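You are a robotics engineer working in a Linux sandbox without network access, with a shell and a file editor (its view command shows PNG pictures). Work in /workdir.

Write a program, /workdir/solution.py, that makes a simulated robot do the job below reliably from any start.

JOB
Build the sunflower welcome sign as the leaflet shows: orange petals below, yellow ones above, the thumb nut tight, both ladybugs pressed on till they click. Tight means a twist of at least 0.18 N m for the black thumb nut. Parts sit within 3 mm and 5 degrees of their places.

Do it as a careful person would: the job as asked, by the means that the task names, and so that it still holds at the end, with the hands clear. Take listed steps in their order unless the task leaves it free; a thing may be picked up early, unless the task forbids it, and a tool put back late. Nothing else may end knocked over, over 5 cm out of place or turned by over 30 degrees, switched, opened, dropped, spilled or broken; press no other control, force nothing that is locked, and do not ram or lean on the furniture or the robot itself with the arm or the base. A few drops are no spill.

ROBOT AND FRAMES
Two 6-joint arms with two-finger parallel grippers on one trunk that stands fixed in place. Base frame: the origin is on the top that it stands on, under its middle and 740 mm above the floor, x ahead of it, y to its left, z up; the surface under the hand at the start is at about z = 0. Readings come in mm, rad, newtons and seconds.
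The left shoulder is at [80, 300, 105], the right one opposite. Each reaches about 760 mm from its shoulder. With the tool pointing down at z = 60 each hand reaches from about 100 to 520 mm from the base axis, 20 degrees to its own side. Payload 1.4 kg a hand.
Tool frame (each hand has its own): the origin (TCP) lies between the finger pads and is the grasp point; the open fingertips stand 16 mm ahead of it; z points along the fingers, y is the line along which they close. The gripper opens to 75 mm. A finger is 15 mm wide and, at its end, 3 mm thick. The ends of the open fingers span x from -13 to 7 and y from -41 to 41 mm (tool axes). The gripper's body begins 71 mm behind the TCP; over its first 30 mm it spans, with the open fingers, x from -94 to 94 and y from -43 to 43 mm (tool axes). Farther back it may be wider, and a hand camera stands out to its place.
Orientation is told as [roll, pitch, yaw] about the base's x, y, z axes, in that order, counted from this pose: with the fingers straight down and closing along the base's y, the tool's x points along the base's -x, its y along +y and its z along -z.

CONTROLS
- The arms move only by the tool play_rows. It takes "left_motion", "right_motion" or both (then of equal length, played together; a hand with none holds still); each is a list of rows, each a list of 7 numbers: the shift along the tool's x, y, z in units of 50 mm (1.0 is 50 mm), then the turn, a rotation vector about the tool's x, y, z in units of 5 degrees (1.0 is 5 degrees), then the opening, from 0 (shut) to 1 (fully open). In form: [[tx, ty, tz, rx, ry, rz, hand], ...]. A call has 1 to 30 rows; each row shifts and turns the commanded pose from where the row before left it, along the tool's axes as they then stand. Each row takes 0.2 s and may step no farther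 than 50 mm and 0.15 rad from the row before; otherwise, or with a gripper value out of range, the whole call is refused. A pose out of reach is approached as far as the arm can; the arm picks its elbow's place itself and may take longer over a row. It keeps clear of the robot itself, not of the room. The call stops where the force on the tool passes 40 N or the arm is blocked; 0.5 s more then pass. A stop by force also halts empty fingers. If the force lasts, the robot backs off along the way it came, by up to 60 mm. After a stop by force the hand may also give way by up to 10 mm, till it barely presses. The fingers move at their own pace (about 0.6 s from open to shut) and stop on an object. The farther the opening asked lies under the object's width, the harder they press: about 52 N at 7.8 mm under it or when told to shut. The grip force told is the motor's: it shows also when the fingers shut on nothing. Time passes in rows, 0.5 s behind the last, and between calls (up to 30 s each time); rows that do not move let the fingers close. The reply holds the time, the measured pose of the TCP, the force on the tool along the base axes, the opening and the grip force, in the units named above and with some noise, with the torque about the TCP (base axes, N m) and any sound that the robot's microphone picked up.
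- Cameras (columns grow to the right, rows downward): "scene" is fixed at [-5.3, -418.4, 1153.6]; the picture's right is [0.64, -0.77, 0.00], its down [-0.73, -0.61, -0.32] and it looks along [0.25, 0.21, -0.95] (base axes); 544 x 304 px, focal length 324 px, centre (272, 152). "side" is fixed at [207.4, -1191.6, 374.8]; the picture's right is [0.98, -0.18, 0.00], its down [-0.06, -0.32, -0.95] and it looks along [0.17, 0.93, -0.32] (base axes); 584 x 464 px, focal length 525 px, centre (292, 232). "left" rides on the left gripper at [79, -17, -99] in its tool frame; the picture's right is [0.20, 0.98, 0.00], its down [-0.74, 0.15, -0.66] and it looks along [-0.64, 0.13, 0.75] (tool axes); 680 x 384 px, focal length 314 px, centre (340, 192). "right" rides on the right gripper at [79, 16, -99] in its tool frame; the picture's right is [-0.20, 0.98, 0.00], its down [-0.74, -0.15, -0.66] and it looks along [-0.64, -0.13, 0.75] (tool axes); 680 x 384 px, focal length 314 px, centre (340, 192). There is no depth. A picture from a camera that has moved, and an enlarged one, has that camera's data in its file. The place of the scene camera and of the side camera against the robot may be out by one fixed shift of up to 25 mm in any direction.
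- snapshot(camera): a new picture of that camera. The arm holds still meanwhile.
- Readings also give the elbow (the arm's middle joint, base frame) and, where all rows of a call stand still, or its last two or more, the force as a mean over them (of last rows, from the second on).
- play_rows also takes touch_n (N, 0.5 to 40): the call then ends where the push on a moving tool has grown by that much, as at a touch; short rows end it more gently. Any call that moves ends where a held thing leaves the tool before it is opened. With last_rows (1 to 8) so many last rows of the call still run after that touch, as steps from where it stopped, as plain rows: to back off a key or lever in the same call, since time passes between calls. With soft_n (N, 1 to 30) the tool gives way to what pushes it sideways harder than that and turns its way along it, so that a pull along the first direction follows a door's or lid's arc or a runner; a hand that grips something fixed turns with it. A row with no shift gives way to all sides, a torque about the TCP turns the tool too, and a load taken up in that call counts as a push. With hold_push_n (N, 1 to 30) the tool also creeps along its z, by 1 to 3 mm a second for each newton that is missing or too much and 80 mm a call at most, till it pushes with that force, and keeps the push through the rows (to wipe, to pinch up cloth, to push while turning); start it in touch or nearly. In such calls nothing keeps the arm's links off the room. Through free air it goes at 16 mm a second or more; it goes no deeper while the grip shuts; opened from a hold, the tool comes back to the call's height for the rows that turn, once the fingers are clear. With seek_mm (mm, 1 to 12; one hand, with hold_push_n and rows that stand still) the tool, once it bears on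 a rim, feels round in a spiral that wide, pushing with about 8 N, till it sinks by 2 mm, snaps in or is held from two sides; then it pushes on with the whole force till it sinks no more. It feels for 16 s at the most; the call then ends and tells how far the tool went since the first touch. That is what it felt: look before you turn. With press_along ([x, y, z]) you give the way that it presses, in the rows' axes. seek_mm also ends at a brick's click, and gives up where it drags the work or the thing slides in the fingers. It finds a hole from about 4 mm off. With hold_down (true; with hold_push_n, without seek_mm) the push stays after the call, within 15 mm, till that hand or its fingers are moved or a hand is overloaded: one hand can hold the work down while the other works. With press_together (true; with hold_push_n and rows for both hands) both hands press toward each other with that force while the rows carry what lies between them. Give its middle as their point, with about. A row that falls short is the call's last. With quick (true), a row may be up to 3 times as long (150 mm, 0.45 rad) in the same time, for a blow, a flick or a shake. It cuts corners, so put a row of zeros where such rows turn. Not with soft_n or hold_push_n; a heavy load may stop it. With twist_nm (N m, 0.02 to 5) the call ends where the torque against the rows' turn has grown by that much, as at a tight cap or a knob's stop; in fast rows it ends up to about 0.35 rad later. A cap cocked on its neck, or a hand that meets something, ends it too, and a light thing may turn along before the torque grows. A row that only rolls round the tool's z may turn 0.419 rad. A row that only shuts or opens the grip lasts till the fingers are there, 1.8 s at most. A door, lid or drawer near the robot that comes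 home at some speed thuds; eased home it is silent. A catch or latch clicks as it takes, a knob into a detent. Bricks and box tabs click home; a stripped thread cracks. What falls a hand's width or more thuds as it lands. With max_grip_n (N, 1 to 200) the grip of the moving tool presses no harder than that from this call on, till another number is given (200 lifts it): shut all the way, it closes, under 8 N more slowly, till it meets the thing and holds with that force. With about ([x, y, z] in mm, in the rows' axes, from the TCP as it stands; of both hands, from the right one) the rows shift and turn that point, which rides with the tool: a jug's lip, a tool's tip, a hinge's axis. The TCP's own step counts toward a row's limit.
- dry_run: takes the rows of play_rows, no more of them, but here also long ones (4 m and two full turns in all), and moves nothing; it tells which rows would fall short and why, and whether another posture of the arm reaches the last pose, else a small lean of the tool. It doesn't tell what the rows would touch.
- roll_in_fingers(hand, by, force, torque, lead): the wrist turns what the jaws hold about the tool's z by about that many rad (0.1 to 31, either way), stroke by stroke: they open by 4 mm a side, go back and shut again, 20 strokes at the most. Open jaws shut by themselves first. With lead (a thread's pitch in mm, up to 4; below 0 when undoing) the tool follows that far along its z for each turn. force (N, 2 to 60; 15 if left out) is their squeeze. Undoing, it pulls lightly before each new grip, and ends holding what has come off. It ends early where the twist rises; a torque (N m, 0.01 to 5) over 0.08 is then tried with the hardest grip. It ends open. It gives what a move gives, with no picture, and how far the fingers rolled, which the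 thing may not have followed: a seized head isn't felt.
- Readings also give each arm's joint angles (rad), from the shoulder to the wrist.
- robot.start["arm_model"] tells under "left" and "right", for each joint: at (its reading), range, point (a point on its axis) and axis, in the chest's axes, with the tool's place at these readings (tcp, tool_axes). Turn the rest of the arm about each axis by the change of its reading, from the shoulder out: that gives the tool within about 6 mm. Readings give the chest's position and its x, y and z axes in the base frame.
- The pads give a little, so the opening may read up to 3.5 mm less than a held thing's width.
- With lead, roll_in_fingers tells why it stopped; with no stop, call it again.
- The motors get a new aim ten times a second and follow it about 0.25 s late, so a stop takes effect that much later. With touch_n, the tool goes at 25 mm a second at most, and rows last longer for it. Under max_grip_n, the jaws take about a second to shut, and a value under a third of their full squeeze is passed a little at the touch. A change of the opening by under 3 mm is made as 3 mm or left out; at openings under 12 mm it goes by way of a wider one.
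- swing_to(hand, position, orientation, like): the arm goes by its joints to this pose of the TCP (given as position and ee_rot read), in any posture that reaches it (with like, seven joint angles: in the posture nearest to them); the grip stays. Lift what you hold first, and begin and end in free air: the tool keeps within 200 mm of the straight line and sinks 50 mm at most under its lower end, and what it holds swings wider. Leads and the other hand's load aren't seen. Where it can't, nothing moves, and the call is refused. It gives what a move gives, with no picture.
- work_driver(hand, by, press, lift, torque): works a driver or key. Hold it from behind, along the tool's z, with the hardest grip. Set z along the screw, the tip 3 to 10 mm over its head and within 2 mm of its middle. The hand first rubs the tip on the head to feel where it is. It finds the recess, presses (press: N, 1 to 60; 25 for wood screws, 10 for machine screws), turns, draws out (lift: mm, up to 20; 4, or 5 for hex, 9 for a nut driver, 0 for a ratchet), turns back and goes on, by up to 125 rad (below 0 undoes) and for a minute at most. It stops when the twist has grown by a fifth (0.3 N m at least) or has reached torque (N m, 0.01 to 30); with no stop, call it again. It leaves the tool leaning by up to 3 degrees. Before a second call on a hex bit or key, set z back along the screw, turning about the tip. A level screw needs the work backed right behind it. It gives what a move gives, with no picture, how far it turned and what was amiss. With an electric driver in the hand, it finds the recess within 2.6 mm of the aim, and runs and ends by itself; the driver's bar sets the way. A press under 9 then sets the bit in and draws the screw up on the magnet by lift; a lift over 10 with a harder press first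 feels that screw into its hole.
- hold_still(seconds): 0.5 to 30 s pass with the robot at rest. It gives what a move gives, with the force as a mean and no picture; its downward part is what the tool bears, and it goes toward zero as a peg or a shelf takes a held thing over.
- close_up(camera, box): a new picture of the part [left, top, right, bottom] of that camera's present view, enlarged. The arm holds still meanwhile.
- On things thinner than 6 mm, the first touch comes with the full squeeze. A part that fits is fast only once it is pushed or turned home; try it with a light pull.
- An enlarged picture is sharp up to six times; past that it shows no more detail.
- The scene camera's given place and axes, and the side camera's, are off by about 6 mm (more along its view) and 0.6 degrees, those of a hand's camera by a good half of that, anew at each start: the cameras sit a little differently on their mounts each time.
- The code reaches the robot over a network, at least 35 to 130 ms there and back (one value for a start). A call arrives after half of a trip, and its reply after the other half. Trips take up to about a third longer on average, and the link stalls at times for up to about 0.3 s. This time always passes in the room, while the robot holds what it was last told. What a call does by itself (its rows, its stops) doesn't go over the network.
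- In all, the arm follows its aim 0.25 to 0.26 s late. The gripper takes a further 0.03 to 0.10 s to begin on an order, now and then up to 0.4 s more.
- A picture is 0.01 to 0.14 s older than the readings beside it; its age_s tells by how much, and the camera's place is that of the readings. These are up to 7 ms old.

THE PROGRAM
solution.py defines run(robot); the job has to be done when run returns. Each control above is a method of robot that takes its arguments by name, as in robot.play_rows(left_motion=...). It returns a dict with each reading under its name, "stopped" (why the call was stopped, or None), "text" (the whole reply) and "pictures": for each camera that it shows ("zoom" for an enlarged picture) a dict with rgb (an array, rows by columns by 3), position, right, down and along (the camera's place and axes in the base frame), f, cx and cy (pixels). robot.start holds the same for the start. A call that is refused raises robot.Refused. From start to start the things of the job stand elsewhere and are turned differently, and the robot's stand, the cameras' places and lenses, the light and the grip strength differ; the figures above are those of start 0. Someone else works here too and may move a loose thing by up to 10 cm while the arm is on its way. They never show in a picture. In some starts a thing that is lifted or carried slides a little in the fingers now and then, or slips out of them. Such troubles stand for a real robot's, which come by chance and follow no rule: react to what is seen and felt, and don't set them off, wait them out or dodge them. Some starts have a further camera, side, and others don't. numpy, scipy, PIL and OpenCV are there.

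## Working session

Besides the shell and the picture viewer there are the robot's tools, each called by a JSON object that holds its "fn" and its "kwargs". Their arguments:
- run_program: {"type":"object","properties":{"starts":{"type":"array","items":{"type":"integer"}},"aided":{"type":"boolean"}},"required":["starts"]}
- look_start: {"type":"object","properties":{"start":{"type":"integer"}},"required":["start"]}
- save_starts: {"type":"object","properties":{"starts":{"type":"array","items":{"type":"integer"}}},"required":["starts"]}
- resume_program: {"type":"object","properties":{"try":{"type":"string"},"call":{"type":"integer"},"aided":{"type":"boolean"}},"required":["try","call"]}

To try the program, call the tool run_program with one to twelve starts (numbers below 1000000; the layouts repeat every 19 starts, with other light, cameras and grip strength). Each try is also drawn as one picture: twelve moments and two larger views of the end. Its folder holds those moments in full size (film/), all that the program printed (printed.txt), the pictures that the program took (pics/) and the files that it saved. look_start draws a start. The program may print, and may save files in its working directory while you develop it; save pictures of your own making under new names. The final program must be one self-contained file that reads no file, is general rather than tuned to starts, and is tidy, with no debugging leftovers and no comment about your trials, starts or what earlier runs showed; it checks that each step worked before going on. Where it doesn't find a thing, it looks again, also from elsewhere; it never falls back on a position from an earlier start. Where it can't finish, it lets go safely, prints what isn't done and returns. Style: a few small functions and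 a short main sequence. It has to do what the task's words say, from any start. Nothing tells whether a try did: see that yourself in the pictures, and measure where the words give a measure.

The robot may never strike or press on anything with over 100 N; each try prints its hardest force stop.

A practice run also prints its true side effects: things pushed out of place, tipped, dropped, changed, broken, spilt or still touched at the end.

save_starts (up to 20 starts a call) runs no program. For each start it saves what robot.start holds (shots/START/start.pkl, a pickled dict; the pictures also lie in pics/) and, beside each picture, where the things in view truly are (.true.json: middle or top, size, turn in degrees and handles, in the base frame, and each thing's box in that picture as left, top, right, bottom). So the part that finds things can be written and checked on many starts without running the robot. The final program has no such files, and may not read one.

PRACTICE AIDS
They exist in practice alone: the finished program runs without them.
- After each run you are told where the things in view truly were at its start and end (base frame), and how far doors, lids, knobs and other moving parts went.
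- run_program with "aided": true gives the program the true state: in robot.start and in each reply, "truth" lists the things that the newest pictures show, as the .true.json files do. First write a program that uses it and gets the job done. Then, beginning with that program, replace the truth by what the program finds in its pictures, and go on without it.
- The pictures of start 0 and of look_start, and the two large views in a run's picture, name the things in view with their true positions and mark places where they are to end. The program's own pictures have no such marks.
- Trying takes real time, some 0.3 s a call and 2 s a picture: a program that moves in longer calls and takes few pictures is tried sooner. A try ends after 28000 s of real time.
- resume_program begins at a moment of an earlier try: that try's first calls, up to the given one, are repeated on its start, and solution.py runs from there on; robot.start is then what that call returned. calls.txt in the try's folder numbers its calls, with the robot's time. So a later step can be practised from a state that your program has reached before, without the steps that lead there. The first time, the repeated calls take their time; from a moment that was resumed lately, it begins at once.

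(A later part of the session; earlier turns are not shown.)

{"fn": "run_program", "kwargs": {"starts": [6,7,9,12,3,1]}}

```text
start 6: the program ran to its end; ended at 587 s after 271 calls; force stops 1, the hardest at 40 N; side effects: none; picture: runs/021_start6/film.png
truly, at the start (base frame, mm): blue sign board middle [288.0, -210.0, 39.0], turned -90.0 degrees; orange petal middle [253.0, 25.0, 6.0], turned -4.0 degrees; orange petal middle [260.0, 89.0, 6.0], turned 0.0 degrees; orange petal middle [369.0, 12.0, 6.0], turned -5.0 degrees; orange petal middle [382.0, 96.0, 6.0], turned -25.0 degrees; orange petal middle [516.0, 38.0, 6.0], turned 38.0 degrees; orange petal middle [506.0, -72.0, 6.0], turned 173.0 degrees; star plate middle [436.0, -514.0, 8.0], turned -94.0 degrees; yellow petal middle [130.0, 114.0, 6.0], turned -18.0 degrees; yellow petal middle [253.0, 315.0, 6.0], turned 153.0 degrees; yellow petal middle [404.0, 182.0, 6.0], turned 170.0 degrees; yellow petal middle [404.0, 280.0, 6.0], turned -162.0 degrees; yellow petal middle [506.0, 149.0, 6.0], turned -75.0 degrees; yellow petal middle [624.0, 274.0, 6.0], turned -43.0 degrees; brown seed disc middle [273.0, -506.0, 11.0], turned -88.0 degrees; green wooden leaf middle [133.0, -504.0, 6.0], turned 78.0 degrees
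truly, at the end (base frame, mm): blue sign board middle [288.0, -210.0, 39.0], turned -90.0 degrees; orange petal middle [288.0, -224.0, 22.0], turned -90.0 degrees; orange petal middle [227.0, -118.0, 22.0], turned 150.0 degrees; orange petal middle [349.0, -189.0, 22.0], turned -30.0 degrees; orange petal middle [136.0, 20.0, 6.0], turned 169.0 degrees; orange petal middle [288.0, -83.0, 22.0], turned 90.0 degrees; orange petal middle [125.0, -30.0, 11.0], turned -142.0 degrees; star plate middle [436.0, -514.0, 8.0], turned -94.0 degrees; yellow petal middle [130.0, 114.0, 6.0], turned -18.0 degrees; yellow petal middle [253.0, 315.0, 6.0], turned 153.0 degrees; yellow petal middle [404.0, 182.0, 6.0], turned 170.0 degrees; yellow petal middle [404.0, 280.0, 6.0], turned -162.0 degrees; yellow petal middle [506.0, 149.0, 6.0], turned -75.0 degrees; yellow petal middle [624.0, 274.0, 6.0], turned -43.0 degrees; brown seed disc middle [273.0, -506.0, 11.0], turned -88.0 degrees; green wooden leaf middle [133.0, -504.0, 6.0], turned 78.0 degrees

start 7: the program ran to its end; ended at 893 s after 339 calls; force stops 0; side effects: none; picture: runs/021_start7/film.png
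truly, at the start (base frame, mm): blue sign board middle [328.0, -218.0, 39.0], turned -92.0 degrees; orange petal middle [135.0, -213.0, 6.0], turned -81.0 degrees; orange petal middle [344.0, 36.0, 6.0], turned 1.0 degrees; orange petal middle [387.0, 124.0, 6.0], turned 31.0 degrees; orange petal middle [264.0, 302.0, 6.0], turned -127.0 degrees; orange petal middle [517.0, -192.0, 6.0], turned 65.0 degrees; orange petal middle [221.0, 77.0, 6.0], turned -96.0 degrees; star plate middle [357.0, -548.0, 8.0], turned -91.0 degrees; yellow petal middle [514.0, 344.0, 6.0], turned 65.0 degrees; yellow petal middle [273.0, 189.0, 6.0], turned -109.0 degrees; yellow petal middle [425.0, 376.0, 6.0], turned 91.0 degrees; yellow petal middle [508.0, 182.0, 6.0], turned -121.0 degrees; yellow petal middle [661.0, 66.0, 6.0], turned -28.0 degrees; yellow petal middle [356.0, 238.0, 6.0], turned -99.0 degrees; brown seed disc middle [182.0, -502.0, 11.0], turned -38.0 degrees; green wooden leaf middle [43.0, -554.0, 6.0], turned 98.0 degrees
truly, at the end (base frame, mm): blue sign board middle [328.0, -218.0, 39.0], turned -92.0 degrees; orange petal middle [328.0, -232.0, 22.0], turned -92.0 degrees; orange petal middle [332.0, -92.0, 22.0], turned 88.0 degrees; orange petal middle [392.0, -129.0, 22.0], turned 28.0 degrees; orange petal middle [270.0, -124.0, 22.0], turned 148.0 degrees; orange petal middle [389.0, -199.0, 22.0], turned -32.0 degrees; orange petal middle [269.0, -195.0, 22.0], turned -152.0 degrees; star plate middle [330.0, -161.0, 35.0], turned -31.0 degrees; yellow petal middle [514.0, 344.0, 6.0], turned 65.0 degrees; yellow petal middle [299.0, -105.0, 38.0], turned 119.0 degrees; yellow petal middle [425.0, 376.0, 6.0], turned 91.0 degrees; yellow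 petal middle [508.0, 182.0, 6.0], turned -121.0 degrees; yellow petal middle [661.0, 66.0, 6.0], turned -28.0 degrees; yellow petal middle [265.0, -160.0, 38.0], turned 178.0 degrees; brown seed disc middle [182.0, -502.0, 11.0], turned -38.0 degrees; green wooden leaf middle [43.0, -554.0, 6.0], turned 98.0 degrees

start 9: the program ran to its end; ended at 481 s after 221 calls; force stops 4, the hardest at 40 N; side effects: none; picture: runs/021_start9/film.png
truly, at the start (base frame, mm): blue sign board middle [338.0, -228.0, 39.0], turned -88.0 degrees; orange petal middle [247.0, 323.0, 6.0], turned 71.0 degrees; orange petal middle [265.0, 66.0, 6.0], turned -12.0 degrees; orange petal middle [377.0, 0.0, 6.0], turned -1.0 degrees; orange petal middle [378.0, 89.0, 6.0], turned 0.0 degrees; orange petal middle [580.0, 214.0, 6.0], turned 0.0 degrees; orange petal middle [502.0, -71.0, 6.0], turned -91.0 degrees; star plate middle [411.0, -521.0, 8.0], turned -89.0 degrees; yellow petal middle [151.0, 14.0, 6.0], turned 71.0 degrees; yellow petal middle [121.0, 152.0, 6.0], turned -147.0 degrees; yellow petal middle [237.0, 168.0, 6.0], turned 153.0 degrees; yellow petal middle [376.0, 342.0, 6.0], turned -53.0 degrees; yellow petal middle [465.0, 212.0, 6.0], turned -177.0 degrees; yellow petal middle [501.0, 64.0, 6.0], turned 107.0 degrees; brown seed disc middle [231.0, -485.0, 11.0], turned -91.0 degrees; green wooden leaf middle [79.0, -605.0, 6.0], turned -163.0 degrees
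truly, at the end (base frame, mm): blue sign board middle [338.0, -228.0, 39.0], turned -88.0 degrees; orange petal middle [398.0, -205.0, 22.0], turned -28.0 degrees; orange petal middle [277.0, -209.0, 22.0], turned -148.0 degrees; orange petal middle [338.0, -242.0, 22.0], turned -88.0 degrees; orange petal middle [333.0, -102.0, 22.0], turned 92.0 degrees; orange petal middle [585.0, 211.0, 6.0], turned -4.0 degrees; orange petal middle [273.0, -140.0, 22.0], turned 152.0 degrees; star plate middle [411.0, -521.0, 8.0], turned -89.0 degrees; yellow petal middle [151.0, 14.0, 6.0], turned 71.0 degrees; yellow petal middle [121.0, 152.0, 6.0], turned -147.0 degrees; yellow petal middle [237.0, 168.0, 6.0], turned 153.0 degrees; yellow petal middle [376.0, 342.0, 6.0], turned -53.0 degrees; yellow petal middle [465.0, 212.0, 6.0], turned -177.0 degrees; yellow petal middle [501.0, 64.0, 6.0], turned 107.0 degrees; brown seed disc middle [231.0, -485.0, 11.0], turned -91.0 degrees; green wooden leaf middle [79.0, -605.0, 6.0], turned -163.0 degrees

start 12: the program ran to its end; ended at 1249 s after 450 calls; force stops 0; side effects: none; picture: runs/021_start12/film.png
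truly, at the start (base frame, mm): blue sign board middle [280.0, -270.0, 39.0], turned -90.0 degrees; orange petal middle [121.0, -10.0, 6.0], turned -153.0 degrees; orange petal middle [320.0, 288.0, 6.0], turned -18.0 degrees; orange petal middle [223.0, -13.0, 6.0], turned 81.0 degrees; orange petal middle [456.0, -126.0, 6.0], turned 102.0 degrees; orange petal middle [459.0, -22.0, 6.0], turned 175.0 degrees; orange petal middle [480.0, 296.0, 6.0], turned 157.0 degrees; star plate middle [351.0, -540.0, 8.0], turned -92.0 degrees; yellow petal middle [241.0, 112.0, 6.0], turned -21.0 degrees; yellow petal middle [189.0, 268.0, 6.0], turned -115.0 degrees; yellow petal middle [351.0, -20.0, 6.0], turned 127.0 degrees; yellow petal middle [348.0, 195.0, 6.0], turned -6.0 degrees; yellow petal middle [393.0, 114.0, 6.0], turned 14.0 degrees; yellow petal middle [543.0, 71.0, 6.0], turned 158.0 degrees; brown seed disc middle [69.0, -473.0, 11.0], turned 10.0 degrees; green wooden leaf middle [204.0, -733.0, 6.0], turned 66.0 degrees
truly, at the end (base frame, mm): blue sign board middle [280.0, -270.0, 39.0], turned -90.0 degrees; orange petal middle [341.0, -179.0, 22.0], turned 30.0 degrees; orange petal middle [341.0, -249.0, 22.0], turned -30.0 degrees; orange petal middle [220.0, -179.0, 22.0], turned 150.0 degrees; orange petal middle [280.0, -284.0, 22.0], turned -90.0 degrees; orange petal middle [280.0, -144.0, 22.0], turned 90.0 degrees; orange petal middle [192.0, -595.0, 6.0], turned -170.0 degrees; star plate middle [351.0, -540.0, 8.0], turned -92.0 degrees; yellow petal middle [241.0, 112.0, 6.0], turned -21.0 degrees; yellow petal middle [189.0, 268.0, 6.0], turned -115.0 degrees; yellow petal middle [351.0, -20.0, 6.0], turned 127.0 degrees; yellow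 petal middle [348.0, 195.0, 6.0], turned -6.0 degrees; yellow petal middle [393.0, 114.0, 6.0], turned 14.0 degrees; yellow petal middle [543.0, 71.0, 6.0], turned 158.0 degrees; brown seed disc middle [69.0, -473.0, 11.0], turned 10.0 degrees; green wooden leaf middle [204.0, -733.0, 6.0], turned 66.0 degrees

start 3: the program ran to its end; ended at 684 s after 324 calls; force stops 0; side effects: none; picture: runs/021_start3/film.png
truly, at the start (base frame, mm): blue sign board middle [330.0, -120.0, 39.0], turned -90.0 degrees; orange petal middle [380.0, 119.0, 6.0], turned -4.0 degrees; orange petal middle [111.0, -68.0, 6.0], turned 83.0 degrees; orange petal middle [529.0, -148.0, 6.0], turned -60.0 degrees; orange petal middle [361.0, 200.0, 6.0], turned 12.0 degrees; orange petal middle [615.0, 263.0, 6.0], turned 109.0 degrees; orange petal middle [497.0, 129.0, 6.0], turned 17.0 degrees; star plate middle [419.0, -410.0, 8.0], turned -118.0 degrees; yellow petal middle [81.0, 118.0, 6.0], turned 159.0 degrees; yellow petal middle [353.0, 305.0, 6.0], turned -117.0 degrees; yellow petal middle [215.0, 259.0, 6.0], turned -26.0 degrees; yellow petal middle [231.0, 370.0, 6.0], turned -152.0 degrees; yellow petal middle [330.0, 459.0, 6.0], turned -69.0 degrees; yellow petal middle [481.0, 298.0, 6.0], turned 106.0 degrees; brown seed disc middle [218.0, -390.0, 11.0], turned 2.0 degrees; green wooden leaf middle [102.0, -459.0, 6.0], turned 72.0 degrees
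truly, at the end (base frame, mm): blue sign board middle [330.0, -120.0, 39.0], turned -90.0 degrees; orange petal middle [391.0, -99.0, 22.0], turned -31.0 degrees; orange petal middle [270.0, -99.0, 22.0], turned -150.0 degrees; orange petal middle [529.0, -148.0, 6.0], turned -60.0 degrees; orange petal middle [330.0, -134.0, 22.0], turned -90.0 degrees; orange petal middle [615.0, 263.0, 6.0], turned 109.0 degrees; orange petal middle [391.0, -29.0, 22.0], turned 30.0 degrees; star plate middle [419.0, -410.0, 8.0], turned -118.0 degrees; yellow petal middle [81.0, 118.0, 6.0], turned 159.0 degrees; yellow petal middle [353.0, 305.0, 6.0], turned -117.0 degrees; yellow petal middle [215.0, 259.0, 6.0], turned -26.0 degrees; yellow petal middle [231.0, 370.0, 6.0], turned -152.0 degrees; yellow petal middle [330.0, 459.0, 6.0], turned -69.0 degrees; yellow petal middle [481.0, 298.0, 6.0], turned 106.0 degrees; brown seed disc middle [218.0, -390.0, 11.0], turned 2.0 degrees; green wooden leaf middle [102.0, -459.0, 6.0], turned 72.0 degrees

start 1: the program ran to its end; ended at 4338 s after 1433 calls; force stops 0; side effects: none; picture: runs/021_start1/film.png
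truly, at the start (base frame, mm): blue sign board middle [269.0, -313.0, 39.0], turned -92.0 degrees; orange petal middle [170.0, -75.0, 6.0], turned 7.0 degrees; orange petal middle [292.0, 90.0, 6.0], turned 107.0 degrees; orange petal middle [314.0, -87.0, 6.0], turned 6.0 degrees; orange petal middle [331.0, -14.0, 6.0], turned 10.0 degrees; orange petal middle [438.0, -275.0, 6.0], turned 96.0 degrees; orange petal middle [479.0, -121.0, 6.0], turned 62.0 degrees; star plate middle [608.0, -662.0, 8.0], turned 10.0 degrees; yellow petal middle [137.0, 82.0, 6.0], turned 130.0 degrees; yellow petal middle [531.0, -16.0, 6.0], turned 179.0 degrees; yellow petal middle [183.0, 194.0, 6.0], turned -101.0 degrees; yellow petal middle [393.0, 80.0, 6.0], turned -78.0 degrees; yellow petal middle [291.0, 209.0, 6.0], turned 174.0 degrees; yellow petal middle [540.0, 76.0, 6.0], turned 25.0 degrees; brown seed disc middle [222.0, -588.0, 11.0], turned 2.0 degrees; green wooden leaf middle [4.0, -702.0, 6.0], turned 161.0 degrees
truly, at the end (base frame, mm): blue sign board middle [269.0, -313.0, 39.0], turned -92.0 degrees; orange petal middle [268.0, -327.0, 22.0], turned -92.0 degrees; orange petal middle [211.0, -220.0, 22.0], turned 148.0 degrees; orange petal middle [274.0, -188.0, 22.0], turned 88.0 degrees; orange petal middle [333.0, -225.0, 22.0], turned 28.0 degrees; orange petal middle [331.0, -294.0, 22.0], turned -32.0 degrees; orange petal middle [242.0, -23.0, 22.0], turned -137.0 degrees; star plate middle [608.0, -662.0, 8.0], turned 10.0 degrees; yellow petal middle [137.0, 82.0, 6.0], turned 130.0 degrees; yellow petal middle [531.0, -16.0, 6.0], turned 179.0 degrees; yellow petal middle [183.0, 194.0, 6.0], turned -101.0 degrees; yellow petal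 middle [393.0, 80.0, 6.0], turned -78.0 degrees; yellow petal middle [291.0, 209.0, 6.0], turned 174.0 degrees; yellow petal middle [540.0, 76.0, 6.0], turned 25.0 degrees; brown seed disc middle [222.0, -588.0, 11.0], turned 2.0 degrees; green wooden leaf middle [4.0, -702.0, 6.0], turned 161.0 degrees
```

```bash
cd /workdir; for s in 6 9; do echo "=== $s"; grep -v -e '^   fit' -e checkpoint runs/021_start$s/log.txt | cut -c1-330 | sed 's/right_position.*//; s/left_position.*//' | head -120; done
```

```text
=== 6
[1, 0, 6, 6, 2, 2, 1] [ 275.4 -209.     0.     0.     0.   -91.1] 13.862998474
orange petal right cost 0.8 [244.2  26.3  -4.5] seat [ 275.1 -222.8  -91.1] tilt 0.0 53.2
    miss [ 0.01  0.59  0.23  0.04  0.06 -0.02] grip [  -3.1    0.2   17.2   -1.  -179.5    1. ] [ 4.  2.  3.  1. -0.  4.]
    down [ 0.  -0.1  3.4 -0.2  0.   0.1] [0.3, -1.0, -0.1]
    down [ 0.  -0.1  3.4 -0.2  0.   0.1] [0.3, -1.0, -0.1]
    down [-0.7  0.1  0.6  0.   0.2  0.2] [-1.5, 0.5, 0.1]
    down [-0.7  0.1  0.6  0.   0.2  0.2] [-1.5, 0.5, 0.1]
    sits [-0.7  0.6  1.5  0.4  0.5 -0. ] 1.0
orange petal right cost 1.2 [250.2  90.   -0.8] seat [ 215.5 -118.5  149.2] tilt 0.0 118.5
    miss [-0.46  0.73 -0.53  0.23  0.27 -0.25] grip [  -1.8    0.1   18.4   -0.1 -179.3    0.9] [ 4.  4.  3. -2.  0.  1.]
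    down [-0.5 -0.1  3.2  0.5  0.1  0.1] [0.4, 1.6, -0.2]
    down [-0.5 -0.1  3.2  0.5  0.1  0.1] [0.4, 1.6, -0.2]
    down [-0.7 -0.2  0.7  0.1  0.1 -0.1] [0.0, 1.0, 0.9]
    down [-0.7 -0.2  0.7  0.1  0.1 -0.1] [0.0, 1.0, 0.9]
    sits [ 0.   0.2  0.8 -0.9  0.2 -0. ] 1.0
orange petal right cost 1.4 [358.1  11.8  -5.5] seat [ 335.8 -189.4  -30.7] tilt 0.0 174.9
    miss [-1.77 -0.42 -1.33  0.15  0.2  -0.13] grip [  -0.2   -0.1   20.1    0.4 -179.7    0.8] [ 5.  9. -3.  1. -0.  2.]
    miss [-0.43 -1.1  -0.92 -0.04 -0.02 -0.23] grip [  -0.1   -0.    20.1    0.5 -179.6    1. ] [ 5.  8. -0.  1.  1.  4.]
    down [ 0.7  0.1  9.3  0.5 -0.  -0. ] [-0.2, -0.2, 2.7]
    PRESS 8 {'seek_mm': 4} 230.3 time: 230.3 | 
    down [-0.8  0.5  0.1  1.   0.1 -0. ] [0.5, 0.3, 1.6]
    down [-0.4 -0.   0.1  0.7  0.1 -0.1] [-1.2, -0.5, -0.4]
    down [-0.4 -0.   0.1  0.7  0.1 -0.1] [-1.2, -0.5, -0.4]
    sits [ 0.   0.   1.5  0.6  0.7 -0.2] 0.97
orange petal right cost 2.2 [372.   95.  -25.3] seat [ 214.1 -188.8 -150.8] tilt 0.15 238.9
SETBACK the robot is in its own way
orange petal right cost 2.9 [505.   34.8  37.5] seat [276.3 -84.2  89.1] tilt 0.4 291.4
SETBACK stopped in row 5 (right hand): the force on the tool passed its limit at 40 N (the readings are from after the stop); the commanded pose is now the measured one
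orange petal right cost 3.0 [505.6  36.5  37.6] seat [276.3 -84.2  89.1] tilt 0.4 309.8
    miss [-1.64  2.21 -2.5   0.52  0.51 -0.26] grip [   1.6    0.    23.5    0.4 -157.8    0.2] [ 1.  5.  1. -0.  2.  2.]
    miss [-1.89  1.8  -0.95  0.12  0.06  0.13] grip [   1.5    0.    23.7    0.4 -157.8    0.2] [-1.  4.  3.  2.  2. -3.]
    miss [ 0.14 -0.11 -0.87  0.15 -0.21  0.11] grip [   1.6   -0.    23.7    0.3 -157.9    0.4] [-1.  7.  3.  1.  1. -4.]
    down [ 0.6 -0.3  5.9  0.1 -0.2 -0.3] [1.0, 0.0, 0.1]
    down [ 0.6 -0.3  5.9  0.1 -0.2 -0.3] [1.0, 0.0, 0.1]
    down [ 0.3 -0.1  0.2  0.  -0.1 -0.2] [0.3, 0.1, 1.1]
    down [ 0.3 -0.1  0.2  0.  -0.1 -0.2] [0.3, 0.1, 1.1]
    sits [-0.3  0.2  0.7 -0.3  0.4 -0.4] 0.99
orange petal right cost 2.8 [125.1  19.2 167.9] seat [ 337.2 -120.5   29. ] tilt 0.4 369.3
SETBACK the orange petal is not where it was
orange petal right cost 4.2 [494.8 -76.5 172.2] seat [ 214.4 -188.4 -150.9] tilt 0.2 379.4
SETBACK the robot is in its own way
orange petal right cost 0.9 [ 115.   -27.8 -141. ] seat [ 214.6 -187.8 -151.1] tilt 0.0 432.1
SETBACK the orange petal is not where it was
orange petal right cost 3.0 [125.   22.  167.9] seat [ 336.6 -120.1   29. ] tilt 0.4 440.0
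SETBACK the orange petal is not where it was
orange petal right cost 3.0 [125.2  21.1 167.5] seat [ 336.3 -120.3   29. ] tilt 0.4 460.3
SETBACK the orange petal is not where it was
orange petal right cost 3.0 [124.9  20.8 167.5] seat [ 336.1 -120.4   29.1] tilt 0.4 492.1
SETBACK the orange petal is not where it was
orange petal right cost 3.0 [124.7  20.8 167.5] seat [ 336.  -120.2   29.1] tilt 0.4 524.2
SETBACK the orange petal is not where it was
orange petal right cost 3.0 [124.7  20.8 167.6] seat [ 336.  -120.2   29.1] tilt 0.4 554.8
SETBACK the orange petal is not where it was
66.206776094
=== 9
[1, 1, 6, 5, 2, 1, 1] [ 332.4 -224.3    0.    -0.     0.   -87. ] 14.976234201
orange petal right cost 0.9 [256.   69.4 -10.9] seat [ 270.9 -206.5 -147. ] tilt 0.0 58.6
    miss [-0.23  0.99  0.2   0.01  0.01  0.  ] grip [  6.5   0.   17.7 179.9   0.1   0.9] [ 1.  1.  6. -2.  3. -2.]
    down [ 0.1  0.4  4.2  0.1 -0.3 -0.1] [1.0, 0.9, -0.4]
    down [ 0.1  0.4  4.2  0.1 -0.3 -0.1] [1.0, 0.9, -0.4]
    down [-0.3  0.3  0.1 -0.  -0.  -0.2] [1.0, 0.5, 1.5]
    down [-0.3  0.3  0.1 -0.  -0.  -0.2] [1.0, 0.5, 1.5]
    sits [ 0.4 -0.5  1.   0.4 -0.1 -0. ] 1.0
orange petal right cost 1.5 [369.2   4.8  -0.8] seat [ 334.1 -236.9  -86.9] tilt 0.2 127.8
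    miss [-0.51 -0.11  0.38  0.05 -0.08 -0.14] grip [  -2.5   -0.    19.4    0.2 -168.6    0.3] [-0.  6.  4. -1. -0. -0.]
    down [-0.1  0.4  4.7  0.3  0.1 -0.1] [-1.1, -0.6, -0.4]
    down [-0.1  0.4  4.7  0.3  0.1 -0.1] [-1.1, -0.6, -0.4]
    down [-0.   0.7  0.   0.4  0.1 -0.1] [-0.9, -1.1, -0.8]
    down [-0.   0.7  0.   0.4  0.1 -0.1] [-0.9, -1.1, -0.8]
    sits [-0.8 -0.   1.1  0.5  0.2  0. ] 1.0
orange petal right cost 2.2 [495.7 -62.5 -88.7] seat [ 268.7 -136.6  153.2] tilt 0.15 180.3
    miss [ 1.14 -0.01 -0.59  0.87  0.17  0.01] grip [ -4.6   0.1  18.2   0.7 171.9  -1.6] [ 2.  6.  2. -0. -0.  2.]
    down [-0.9  0.4  4.9  0.1  0.4 -0. ] [0.0, -0.1, -0.2]
    down [-0.9  0.4  4.9  0.1  0.4 -0. ] [0.0, -0.1, -0.2]
    down [-1.   0.3  0.6 -0.1  0.3 -0. ] [-0.2, -0.7, 1.3]
    down [-1.   0.3  0.6 -0.1  0.3 -0. ] [-0.2, -0.7, 1.3]
    sits [-0.   0.5  0.9 -0.9 -0.1  0.2] 0.92
orange petal right cost 2.6 [368.5  94.4   0.9] seat [326.7 -97.9  93.1] tilt 0.2 238.2
    miss [ 0.61  1.66 -0.72  0.33  0.09  0.06] grip [   1.3   -0.    22.5    0.3 -167.7   -0.3] [1. 5. 2. 1. 2. 2.]
    miss [ 0.33  0.26  0.28  0.16 -0.01 -0.17] grip [   1.3   -0.    22.4    0.4 -167.6   -0. ] [ 0.  4.  4. -1.  2.  3.]
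    down [-0.8  1.   3.5 -0.1  0.1  0. ] [-0.8, 0.0, -0.2]
    down [-0.8  1.   3.5 -0.1  0.1  0. ] [-0.8, 0.0, -0.2]
    down [-0.6  0.2  0.2 -0.1  0.1 -0. ] [-0.5, -0.2, -0.8]
    down [-0.6  0.2  0.2 -0.1  0.1 -0. ] [-0.5, -0.2, -0.8]
    sits [-0.1 -0.   0.6 -0.3  0.2  0.1] 0.97
orange petal left cost 4.7 [232.7 327.8  72.8] ferry [218.3  71.9   4.5] tilt 0.15 69.9
orange petal right cost 1.1 [218.3  71.9   4.5] seat [ 392.2 -198.7  -26.6] tilt 0.0 308.9
    miss [-0.68 -0.79 -1.37  0.05  0.23 -0.04] grip [  -2.7    0.    16.7   -0.2 -179.3    0.2] [ 1.  7. -0.  2.  1.  2.]
    down [ 0.4  0.1  6.3  0.3 -0.1 -0.1] [-1.2, -0.2, -1.1]
    down [ 0.4  0.1  6.3  0.3 -0.1 -0.1] [-1.2, -0.2, -1.1]
    down [ 0.1  0.4  0.7  0.1 -0.1 -0. ] [0.7, 0.3, 0.5]
    down [ 0.1  0.4  0.7  0.1 -0.1 -0. ] [0.7, 0.3, 0.5]
    sits [-0.4  0.   1.5  0.6  0.4  0.1] 0.99
orange petal left cost 5.1 [568.7 223.7   1.1] ferry [228.4  51.9  -4.6] tilt 0.2 356.5
SETBACK stopped in row 12 (left hand): the arm was blocked (hand on something outside); the commanded pose is now the measured one
orange petal left cost 5.1 [568.7 223.7   1.1] ferry [225.6  -7.2 -13.2] tilt 0.2 424.1
SETBACK stopped in row 5 (left hand): the force on the tool passed its limit at 40 N (the readings are from after the stop); the commanded pose is now the measured one
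orange petal left cost 5.2 [568.7 223.7   1.1] ferry [245.4  70.3 -16.6] tilt 0.2 430.3
SETBACK stopped in row 4 (left hand): the force on the tool passed its limit at 40 N (the readings are from after the stop); the commanded pose is now the measured one
orange petal left cost 5.1 [568.7 223.7   1.1] ferry [145.2 -92.7   4.2] tilt 0.2 436.5
SETBACK stopped in row 10 (left hand): the arm was blocked (hand on something outside); the commanded pose is now the measured one
orange petal left cost 5.1 [568.7 223.7   1.1] ferry [226.4  -4.   -9.8] tilt 0.2 441.9
SETBACK stopped in row 10 (left hand): the arm was blocked (hand on something outside); the commanded pose is now the measured one
orange petal left cost 5.1 [568.7 223.7   1.1] ferry [235.   11.1 -35.2] tilt 0.2 447.4
SETBACK stopped in row 1 (left hand): the arm was blocked (hand on something outside); the commanded pose is now the measured one
orange petal left cost 5.1 [568.7 223.7   1.1] ferry [242.7  44.5  18.4] tilt 0.2 452.8
SETBACK stopped in row 10 (left hand): the arm was blocked (hand on something outside); the commanded pose is now the measured one
orange petal left cost 5.1 [568.7 223.7   1.1] ferry [215.   23.2 -40.8] tilt 0.2 458.4
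SETBACK stopped in row 6 (left hand): the force on the tool passed its limit at 40 N (the readings are from after the stop); the commanded pose is now the measured one
orange petal left cost 5.1 [568.7 223.7   1.1] ferry [206.6  91.2 -31. ] tilt 0.2 464.7
SETBACK stopped in row 1 (left hand): the arm was blocked (hand on something outside); the commanded pose is now the measured one
orange petal left cost 5.1 [568.7 223.7   1.1] ferry [216.   53.9 -34. ] tilt 0.2 470.4
SETBACK stopped in row 2 (left hand): the force on the tool passed its limit at 40 N (the readings are from after the stop); the commanded pose is now the measured one
52.83034249
```

```bash
cd /workdir && cat > lg.sh <<'EOF'
#!/bin/bash
grep -v -e '^   fit' -e checkpoint $1/log.txt | uniq | sed -E 's/time: [0-9.]+ \| right_position.*(elbow: [^|]*\|)//; s/the commanded pose is now the measured one//; s/ +/ /g' | cut -c1-${2:-200}
EOF
chmod +x lg.sh; for s in 7 12 3; do echo "=== $s"; ./lg.sh runs/021_start$s | grep -v -e '^ down' -e '^ miss' ; done; echo; ./lg.sh runs/021_start1 | grep -v -e '^ down' -e '^ miss' | head -30; ls -la --time-style=full-iso runs/021_start*/log.txt | awk '{print $7,$9}'
```

```text
=== 7
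[1, 1, 6, 5, 2, 1, 1] [ 325.7 -216.8 -0. -0. 0. -92.1] 14.869999086
orange petal right cost 1.3 [219.9 78.7 -95.9] seat [ 266. -193.6 -152.1] tilt 0.2 55.7
 PRESS 8 {'seek_mm': 4} 138.0 time: 138.0 | left_position: [189.6, 545.3, 132.4] | left_ee_rot: [-0.014, -0.028, 1.101] | left_force: [0.2, 0.3, 0.1] | left_mean force: [0.43, 0.83, 0.12] | left_ft_to
SETBACK the orange petal does not go down
orange petal right cost 0.8 [ 169.9 -34.9 -122.1] seat [ 266.3 -193.3 -152.2] tilt 0.0 165.1
 sits [ 0.4 0.4 1.1 0.6 -0.2 0. ] 1.0
orange petal right cost 1.6 [342.9 36.9 0.4] seat [330.5 -91.8 87.9] tilt 0.2 213.6
 sits [-0.9 -0.2 0.7 -0.8 0.3 0.1] 0.98
orange petal right cost 1.6 [ 515.8 -191.8 65. ] seat [ 387.8 -198.1 -32.1] tilt 0.2 271.4
 sits [-0.7 -0.2 0.8 0.5 0.1 -0.2] 1.0
orange petal left cost 2.0 [ 263.2 308.7 -126.2] seat [ 268.9 -123.8 147.9] tilt 0.2 67.2
 sits [ 1.6 -0.4 1.3 0.7 -0.3 -0.1] 1.0
orange petal right cost 3.0 [386.8 126.3 31. ] seat [ 389.6 -128.8 27.7] tilt 0.4 329.5
 sits [-0.4 -0.3 0.9 0. 0.2 0.1] 1.0
orange petal left cost 4.6 [ 130.3 -211.1 -82.2] drag [ 175.3 -133.1 -82.2] tilt 0.35 398.7
SETBACK the arm fell short
orange petal right cost 4.8 [ 133. -211.7 -81.5] seat [ 326.6 -231.6 -92. ] tilt 0.15 460.7
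SETBACK the robot is in its own way
orange petal right cost 7.2 [ 133. -211.7 -81.5] ferry [143.1 1.4 152.8] tilt 0.28 485.9
SETBACK the robot is in its own way
orange petal right cost 7.6 [ 133. -211.7 -81.5] ferry [245.5 35.4 -3. ] tilt 0.4 485.9
SETBACK the robot is in its own way
orange petal left cost 4.7 [ 133. -211.7 -81.5] drag [ 156.3 -124.8 -81.5] tilt 0.4 495.7
SETBACK the robot is in its own way
orange petal left cost 4.7 [ 133. -211.7 -81.5] drag [ 156.3 -124.8 -81.5] tilt 0.4 495.7
orange petal right cost 4.0 [ 139.8 -198.9 -76.2] seat [ 326.2 -231.9 -91.8] tilt 0.0 485.9
SETBACK the robot is in its own way
orange petal right cost 5.2 [ 139.8 -198.9 -76.2] seat [ 326.2 -231.9 -91.8] tilt 0.2 485.9
SETBACK the robot is in its own way
orange petal left cost 7.2 [ 139.8 -198.9 -76.2] ferry [ 158.2 25.3 -106.2] tilt 0.68 552.7
SETBACK the robot is in its own way
orange petal left cost 4.2 [ 139.8 -198.9 -76.2] drag [ 164.8 -155.6 -76.2] tilt 0.35 557.6
orange petal right cost 3.3 [ 149.3 -191.6 -68.4] seat [ 326.5 -231.9 -91.9] tilt 0.15 485.9
 PRESS 8 {'seek_mm': 4} 675.4 time: 675.4 | left_position: [192.0, 545.5, 137.1] | left_ee_rot: [-0.015, -0.044, 1.096] | left_force: [0.2, -0.7, -0.4] | left_mean force: [0.48, 0.97, 0.13] | left_ft_
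 sits [-0. 0.2 1. 0.2 -0.5 0.2] 1.0
star plate right cost 1.0 [ 354.3 -548.2 -0.7] seat [ 327.8 -162.6 58.1] tilt 0.0 685.1
 sits [ 0.1 -0.8 0.7 -0.1 0.2 0.1] 0.93
yellow petal left cost 1.9 [ 271.1 193.7 -109.3] seat [ 298.2 -104.5 118. ] tilt 0.2 607.2
 PRESS 8 {'seek_mm': 4} 814.4 time: 814.4 | left_position: [292.9, -109.9, 59.7] | left_ee_rot: [-0.047, -0.204, -1.088] | left_force: [0.3, 0.8, 4.5] | left_mean force: [-0.08, 0.4, 7.21] | left_ft_t
 sits [-1.5 -0.3 -1.7 -0.8 0.7 -0.2] 0.99
yellow petal left cost 3.1 [ 356.5 240.7 -100.1] seat [ 262.7 -157.2 177.3] tilt 0.15 824.2
SETBACK the way is out of reach
88.944461835
=== 12
[1, 0, 6, 6, 2, 2, 1] [ 277.7 -272.2 0. 0. 0. -90.7] 14.253247902
orange petal right cost 0.7 [224.4 -14.1 80.5] seat [ 218.4 -180.5 149.3] tilt 0.0 52.9
 PRESS 8 {'seek_mm': 4} 128.4 time: 128.4 | left_position: [177.1, 536.2, 136.6] | left_ee_rot: [-0.032, 0.03, 1.14] | left_force: [0.0, 0.1, -1.0] | left_mean force: [0.01, -0.22, -0.28] | left_ft_to
 sits [-1.1 0.7 1.9 0.2 0.4 0.1] 0.97
orange petal right cost 0.9 [ 456.5 -130.3 101.5] seat [ 277.5 -286.8 -90.4] tilt 0.0 137.8
 sits [ 0.9 -0.5 1.9 0.7 -0.3 0.1] 1.0
orange petal left cost 3.2 [485.7 291.4 156.7] seat [ 278.3 -148. 89.6] tilt 0.4 68.4
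SETBACK the orange petal is not where it was
orange petal left cost 3.3 [455.2 -24.9 174.5] seat [ 278.4 -148.1 89.6] tilt 0.4 219.4
 sits [ 0.7 0.4 0.6 -0.5 0. -0.3] 0.98
orange petal left cost 3.4 [324.9 285.2 -18.3] ferry [140.9 101.5 -20.1] tilt 0.0 271.9
orange petal right cost 1.0 [140.9 101.5 -20.1] seat [ 339.5 -254.3 -31.2] tilt 0.0 211.6
 PRESS 8 {'seek_mm': 4} 389.4 time: 389.4 | left_position: [171.6, 531.7, 139.5] | left_ee_rot: [-0.028, 0.03, 1.143] | left_force: [0.0, -0.2, 0.4] | left_mean force: [-0.35, -1.06, -0.49] | left_ft_
SETBACK the orange petal does not go down
orange petal right cost 0.8 [132.8 -78.6 38.7] seat [ 337.7 -255. -30.9] tilt 0.0 418.6
 PRESS 8 {'seek_mm': 4} 467.9 time: 467.9 | left_position: [171.9, 532.5, 139.5] | left_ee_rot: [-0.03, 0.029, 1.141] | left_force: [-0.1, -0.4, 0.1] | left_mean force: [-0.07, -0.42, -0.1] | left_ft_
 sits [-0.3 0.4 2.1 0.2 0.8 0.2] 0.99
orange petal left cost 3.6 [ 120.5 -11.8 -154.3] ferry [207.8 14.4 94.5] tilt 0.0 326.1
orange petal right cost 0.9 [207.8 14.4 94.5] seat [ 340.2 -185.7 28.8] tilt 0.0 484.0
 sits [-0.8 0.5 2.1 0.5 0.8 0. ] 0.99
orange petal left cost 5.3 [486.1 292.2 153.7] ferry [205.5 -22.2 155.3] tilt 0.2 537.1
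orange petal right cost 2.2 [205.5 -22.2 155.3] seat [ 217.2 -253.8 -151.2] tilt 0.15 602.7
SETBACK the robot is in its own way
orange petal right cost 3.7 [ 218.9 -500.4 33.1] seat [ 216. -255. -151.2] tilt 0.0 703.1
SETBACK the robot is in its own way
orange petal right cost 32.3 [ 195.2 -492.4 -179. ] drag [ 130.2 -605. -179. ] tilt 0.0 749.0
orange petal right cost 31.9 [ 133.4 -596.6 179.9] drag [ 220.3 -573.3 179.9] tilt 0.0 786.7
orange petal right cost 31.5 [ 193.1 -584.1 -176.2] drag [ 149.8 -609.1 -176.2] tilt 0.0 820.7
orange petal right cost 32.8 [ 158.9 -612.5 -178.7] drag [ 194.3 -577.2 -178.7] tilt 0.0 852.1
orange petal right cost 30.7 [ 184.6 -595.1 -176.5] drag [ 141.3 -620.1 -176.5] tilt 0.0 883.2
orange petal right cost 32.2 [ 151.9 -623. -177.8] drag [ 187.2 -587.6 -177.8] tilt 0.0 914.6
orange petal right cost 32.4 [ 176.5 -605.5 -175.4] drag [ 126.5 -605.5 -175.4] tilt 0.0 946.3
orange petal right cost 31.9 [ 154.3 -610.7 2.9] drag [ 197.6 -585.7 2.9] tilt 0.0 984.2
SETBACK the orange petal is not where it was
orange petal right cost 32.4 [ 142.6 -611.1 -176.9] drag [ 185.9 -586.1 -176.9] tilt 0.0 998.6
orange petal right cost 32.2 [ 171. -599.3 -174.8] drag [ 214.3 -574.3 -174.8] tilt 0.0 1029.5
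orange petal right cost 31.0 [ 198.2 -587.9 -172.5] drag [ 154.9 -612.9 -172.5] tilt 0.0 1061.0
orange petal right cost 30.8 [ 166.4 -617.1 -174.3] drag [ 209.7 -592.1 -174.3] tilt 0.0 1092.4
orange petal right cost 30.8 [ 193.1 -604.6 -172.1] drag [ 144.8 -617.5 -172.1] tilt 0.0 1123.6
orange petal right cost 32.3 [ 162. -617.2 -173.6] drag [ 197.4 -581.8 -173.6] tilt 0.0 1160.8
orange petal right cost 31.2 [ 183.4 -601.1 -171.3] drag [ 140.1 -626.1 -171.3] tilt 0.0 1198.8
SETBACK the orange petal is not where it was
orange petal right cost 31.2 [ 195.6 -599.7 9.3] drag [ 147.3 -612.7 9.3] tilt 0.0 1213.7
SETBACK the orange petal is not where it was
orange petal right cost 31.3 [ 184.4 -601.4 -171.1] drag [ 141.1 -626.4 -171.1] tilt 0.0 1220.9
SETBACK the orange petal is not where it was
orange petal right cost 31.2 [ 195.2 -599.8 8.9] drag [ 146.9 -612.7 8.9] tilt 0.0 1228.6
SETBACK the orange petal is not where it was
orange petal right cost 31.3 [ 184.3 -601.5 -171.1] drag [ 141. -626.5 -171.1] tilt 0.0 1236.3
SETBACK the orange petal is not where it was
107.519634892
=== 3
[1, 1, 6, 6, 2, 1, 1] [ 335.3 -121.8 -0. 0. 0. -90.3] 14.771267941
orange petal right cost 0.9 [116.4 -68.7 82.1] seat [275.4 -30.6 149.7] tilt 0.0 49.9
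 PRESS 8 {'seek_mm': 4} 133.0 time: 133.0 | left_position: [179.7, 536.1, 134.7] | left_ee_rot: [-0.01, 0.014, 1.079] | left_force: [-0.1, -0.2, -0.7] | left_mean force: [-0.02, -0.16, -0.09] | left_f
SETBACK the orange petal does not go down
orange petal right cost 0.8 [143.8 -97.2 138.4] seat [ 273. -100.4 -150.5] tilt 0.0 160.1
 PRESS 8 {'seek_mm': 4} 224.0 time: 224.0 | left_position: [180.0, 536.5, 135.3] | left_ee_rot: [-0.014, 0.016, 1.079] | left_force: [0.2, -1.2, -0.5] | left_mean force: [-0.1, -0.43, -0.17] | left_ft
 sits [ 0.7 0.2 1.3 0.9 0.1 -0.1] 1.0
orange petal left cost 3.1 [365.7 197. 11.3] seat [ 332.2 -136.5 -90.5] tilt 0.4 63.1
SETBACK the board is not where it was
orange petal right cost 2.5 [ 531.9 -152.7 -60.3] seat [ 332.5 -136.8 -90.3] tilt 0.15 263.2
SETBACK the board is not where it was
orange petal right cost 2.4 [ 531.7 -152.3 -59.2] seat [ 333.4 -136.4 -90.3] tilt 0.15 291.7
SETBACK the board is not where it was
orange petal right cost 1.9 [ 535.1 -159.1 -50.4] seat [ 331.7 -137.3 -90.9] tilt 0.15 319.6
SETBACK the board is not where it was
orange petal left cost 3.1 [367.2 197.5 12.5] seat [ 332.6 -137.4 -90.2] tilt 0.4 251.8
 sits [ 0. -0.7 0.6 -0.1 -0.1 -0.2] 0.98
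orange petal right cost 2.5 [ 531.6 -152.8 -59.8] seat [273.6 -31.6 149.6] tilt 0.15 351.9
SETBACK the board is not where it was
orange petal right cost 2.5 [ 531.4 -151.3 -60.4] seat [272.9 -30.4 149.6] tilt 0.15 454.2
SETBACK the board is not where it was
orange petal right cost 2.5 [ 531.6 -153.1 -60.4] seat [272.8 -31.5 149.5] tilt 0.15 480.0
SETBACK the board is not where it was
orange petal left cost 3.2 [386.8 117.6 -4.2] seat [ 393.7 -102.4 -30.7] tilt 0.4 425.9
 sits [ 0. -0.3 0.5 1. 0.1 -0.6] 0.98
orange petal right cost 2.5 [ 531.1 -154.1 -60.5] seat [272.9 -32.3 149.5] tilt 0.15 510.9
SETBACK the board is not where it was
orange petal left cost 3.6 [502. 125.9 16.9] seat [394. -32.4 29.7] tilt 0.2 574.9
 sits [-0.7 -0.5 0.7 -0.4 0.1 -0.1] 0.99
orange petal right cost 2.5 [ 530.5 -154.6 -60.4] seat [273.2 -32.5 149.3] tilt 0.15 609.1
SETBACK the board is not where it was
95.778056016

[1, 1, 6, 6, 2, 2, 1] [ 265.7 -310.1 0. 0. 0. -92.3] 14.161264877
orange petal right cost 0.7 [166.4 -69.5 7.4] seat [ 265.2 -323.9 -92.3] tilt 0.0 55.8
 sits [-0.6 0.2 1.7 0.4 0.5 0.1] 0.98
orange petal right cost 0.8 [309.8 -83.5 5.4] seat [ 269.2 -183.6 87.8] tilt 0.0 119.8
 sits [-1. 0.3 1.4 0.2 0.5 0.2] 1.0
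orange petal right cost 0.9 [ 433.2 -270.1 95.2] seat [ 325.5 -290.6 -32.3] tilt 0.0 173.3
 PRESS 8 {'seek_mm': 4} 221.6 time: 221.6 | left_position: [186.5, 549.2, 139.0] | left_ee_rot: [-0.014, -0.021, 1.15] | left_force: [0.4, -0.1, -0.3] | left_mean force: [0.05, 0.18, -0.11] | left_ft_
 sits [-0.4 0.5 1.8 0.7 0.5 0.1] 1.0
orange petal right cost 1.0 [327.2 -10.6 9.7] seat [ 328.3 -220.4 27.8] tilt 0.0 230.6
 PRESS 8 {'seek_mm': 4} 290.4 time: 290.4 | left_position: [186.5, 549.2, 139.1] | left_ee_rot: [-0.016, -0.021, 1.15] | left_force: [-0.4, 0.8, -0.5] | left_mean force: [-0.06, -0.01, -0.06] | left_f
 sits [-0.6 -0.1 1.6 -0.1 0.6 -0.1] 1.0
orange petal left cost 4.8 [288.5 94.4 106.7] seat [ 207.6 -215.6 147.9] tilt 0.55 69.0
SETBACK the orange petal is not where it was
orange petal right cost 5.0 [292.6 83.5 -73.4] seat [ 207.8 -217. 147.6] tilt 0.2 306.5
SETBACK the orange petal is not where it was
orange petal left cost 4.8 [289.6 94.4 106.8] seat [ 207.9 -217. 147.6] tilt 0.55 325.5
 PRESS 8 {'seek_mm': 4} 413.6 time: 413.6 | left_position: [205.4, -221.1, 41.9] | left_ee_rot: [-0.092, -0.548, -0.487] | left_force: [-0.4, -0.4, 2.4] | left_mean force: [-1.03, 1.34, 7.83] | left_f
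 sits [ 1.7 0.4 0.6 -0.6 0.1 -0.2] 1.0
orange petal right cost 7.1 [ 475.2 -125.6 -121. ] ferry [204.5 -48.7 -71.1] tilt 0.2 344.9
SETBACK the orange petal is not where it was
orange petal right cost 7.2 [ 477.3 -120.3 61.1] ferry [215.1 -15.7 123.1] tilt 0.2 443.7
orange petal right cost 4.1 [215.1 -15.7 123.1] seat [ 205.7 -288.8 -152.6] tilt 0.15 488.0
SETBACK the robot is in its own way
orange petal right cost 5.3 [ 126.3 -112. -89.2] seat [ 205.5 -287.8 -152.6] tilt 0.0 541.0
SETBACK the robot is in its own way
orange petal left cost 30.9 [159.9 -72.4 -31. ] drag [204.9 5.6 -31. ] tilt 0.0 434.9
orange petal right cost 30.7 [172.7 -54. -32.5] drag [127.7 24. -32.5] tilt 0.0 641.2
orange petal left cost 30.7 [138.9 9.6 -31.5] drag [187.2 -3.4 -31.5] tilt 0.0 655.0
orange petal right cost 30.7 [147.8 4.3 -31.3] drag [234.7 -19. -31.3] tilt 0.0 696.6
orange petal left cost 30.7 [180.3 2.8 -33.5] drag [228.6 15.7 -33.5] tilt 0.0 781.2
00:35:21.384828497 runs/021_start1/log.txt
23:13:23.257049365 runs/021_start12/log.txt
23:00:42.189083544 runs/021_start3/log.txt
22:57:42.609427896 runs/021_start6/log.txt
23:06:34.893067704 runs/021_start7/log.txt
22:55:31.661097489 runs/021_start9/log.txt
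```

```bash
cd /workdir && grep -h -B2 -A2 PRESS runs/021_start{7,12,3}/log.txt | sed -E 's/time: .*//' | uniq | cut -c1-150 | head -70; grep -h PRESS runs/021_start7/log.txt | head -1 | cut -c500-; grep -A3 -B8 -m1 "force on the tool" runs/021_start6/log.txt | cut -c1-200
```

```text
    miss [-0.79  0.84  0.66 -0.12  0.14 -0.03] grip [  8.    0.1  16.8 178.8   0.6 -17.2] [ 3.  4.  0.  3. -0.  2.]
    down [-1.3 -0.1  9.8  0.1  0.9 -0.1] [-0.8, -0.7, 2.9]
    PRESS 8 {'seek_mm': 4} 138.0 
    down [-2.5 -0.1  9.3 -0.6  4.4 -0.1] [-0.8, -0.7, 3.6]
SETBACK the orange petal does not go down
--
    miss [ 0.21  0.98 -0.39 -0.11  0.25  0.05] grip [  7.2   0.2  18.7 178.9   0.4  12.6] [ 3. -1.  8. -3. -2. -4.]
    down [ 0.5  1.5  9.5  0.2 -0.1 -0.1] [0.1, -0.1, 3.3]
    PRESS 8 {'seek_mm': 4} 675.4 
    down [-1.1 -1.2  2.4  2.2 -4.7  0.2] [0.1, -0.8, 1.0]
    down [ 0.7 -0.1  1.3  0.3 -0.6 -0.7] [-0.9, 0.1, 1.6]
--
    miss [ 4.22 -0.17 -1.83  0.07 -0.21 -0.15] grip [  7.1   0.2  18.9 178.2  -0.5 -15.1] [  2. -20.  20. -20.  -4.  -4.]
    down [ 4.5  0.5  6.9  0.1 -0.8  0. ] [0.5, -2.6, 7.3]
    PRESS 8 {'seek_mm': 4} 814.4 
    down [ 5.6  0.8  1.3  0.1 -0.3  0. ] [-0.5, 1.5, 2.1]
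    down [ 2.5 -0.3  0.6  0.1 -0.7  0.3] [-1.5, 2.2, 1.0]
--
    miss [0.39 0.6  2.32 0.17 0.36 0.26] grip [  -2.4    0.2   16.4   -0.  -179.8    2.5] [ 2.  2.  7. -1. -1. -1.]
    down [-0.3  0.5  9.6 -0.   0.3 -0.1] [-1.1, -0.1, 4.9]
    PRESS 8 {'seek_mm': 4} 128.4 
    down [-1.1 -1.3  1.4 -0.2  3.5  0.3] [-0.6, 0.4, 3.3]
    down [-2.  -1.   1.6 -0.2  0.6 -0.4] [-0.7, 0.1, 0.4]
--
    miss [ 0.7  -0.8  -0.67  0.02 -0.   -0.02] grip [  -2.5   -0.    16.     0.5 -178.8    0.5] [ 2. -1.  9. -3.  2. -4.]
    down [ 0.9 -0.1 11.3  0.2 -0.2  0.1] [0.6, -0.3, 3.4]
    PRESS 8 {'seek_mm': 4} 389.4 
    down [ 1.   0.2  9.5  2.6 -0.3 -0.5] [-0.2, 0.3, 4.0]
SETBACK the orange petal does not go down
--
    miss [-0.15  0.51  0.56  0.24  0.18  0.17] grip [  -4.1   -0.    17.1    0.6 -179.6    0.6] [ 0.  6.  0.  2. -0. -2.]
    down [ 0.5  0.2 10.9  0.3 -0.4  0.1] [0.7, -0.4, 4.2]
    PRESS 8 {'seek_mm': 4} 467.9 
    down [-1.5 -0.3  1.3  1.5 -1.1  0.1] [-0.4, -0.3, 2.1]
    down [-0.8  0.1  1.3  0.4 -0.   0.1] [-1.6, -1.2, 0.5]
--
    miss [-0.91  0.22 -0.87  0.32 -0.27 -0.04] grip [  -3.6    0.3   16.7   -0.3 -179.8    2.9] [-2.  3.  8. -2. -4. -3.]
    down [-0.3 -1.1  9.7 -0.5  0.4 -0.1] [0.3, -0.4, 1.7]
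    PRESS 8 {'seek_mm': 4} 133.0 
    down [-0.7 -1.7  9.8 -3.5  0.1  0.5] [-0.5, 0.0, 4.0]
SETBACK the orange petal does not go down
--
    miss [ 0.61 -0.04 -0.19 -0.09 -0.2  -0.02] grip [  6.3   0.   17.9 179.7  -0.9   0.1] [ 2.  6.  1.  1. -0. -1.]
    down [-0.2  0.   7.6 -0.1  0.2 -0. ] [0.6, -0.3, 0.0]
    PRESS 8 {'seek_mm': 4} 224.0 
    down [ 0.1 -0.8 -0.3 -0.8  1.4 -0.3] [-0.1, 0.0, 5.1]
    down [ 0.2 -0.1  0.3 -0.2  0.4 -0. ] [-1.0, -0.1, -0.6]
ean force: [-0.68, -0.2, 8.99] | right_ft_torque: [0.07, -0.04, -0.03] | right_width: 44.0 | right_grasp_force: 55.3 | right_joint angles: [0.476, -0.166, 0.0, 2.297, 0.731, 1.562, -0.04] | right_elbow: [38.9, -311.1, 364.9] | right joints allow a turn about the tool's z 
== checkpoint 118
orange petal right cost 2.2 [372.   95.  -25.3] seat [ 214.1 -188.8 -150.8] tilt 0.15 238.9
   fit30 [-0.3  0.5  3.2 -0.3 -0.1 -0.1] bo1.00/269 or0.98/420 ye0.96/330 ye0.99/368
SETBACK the robot is in its own way
== checkpoint 127
   fit31 [-0.1 -0.4 -0.3  0.2 -0.1 -0.1] bo0.92/581 or1.00/79 or0.57/14 or0.98/448 ye0.99/207 ye0.99/242
orange petal right cost 2.9 [505.   34.8  37.5] seat [276.3 -84.2  89.1] tilt 0.4 291.4
   fit32 [ 0.2 -0.   0.3  0.1  0.2 -0. ] or1.00/308 or1.00/318 ye0.99/253
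SETBACK stopped in row 5 (right hand): the force on the tool passed its limit at 40 N (the readings are from after the stop); the commanded pose is now the measured one
== checkpoint 143
orange petal right cost 3.0 [505.6  36.5  37.6] seat [276.3 -84.2  89.1] tilt 0.4 309.8
   fit33 [ 0.1 -0.   0.2  0.   0.1 -0. ] or1.00/324 or1.00/292 ye0.99/259
```

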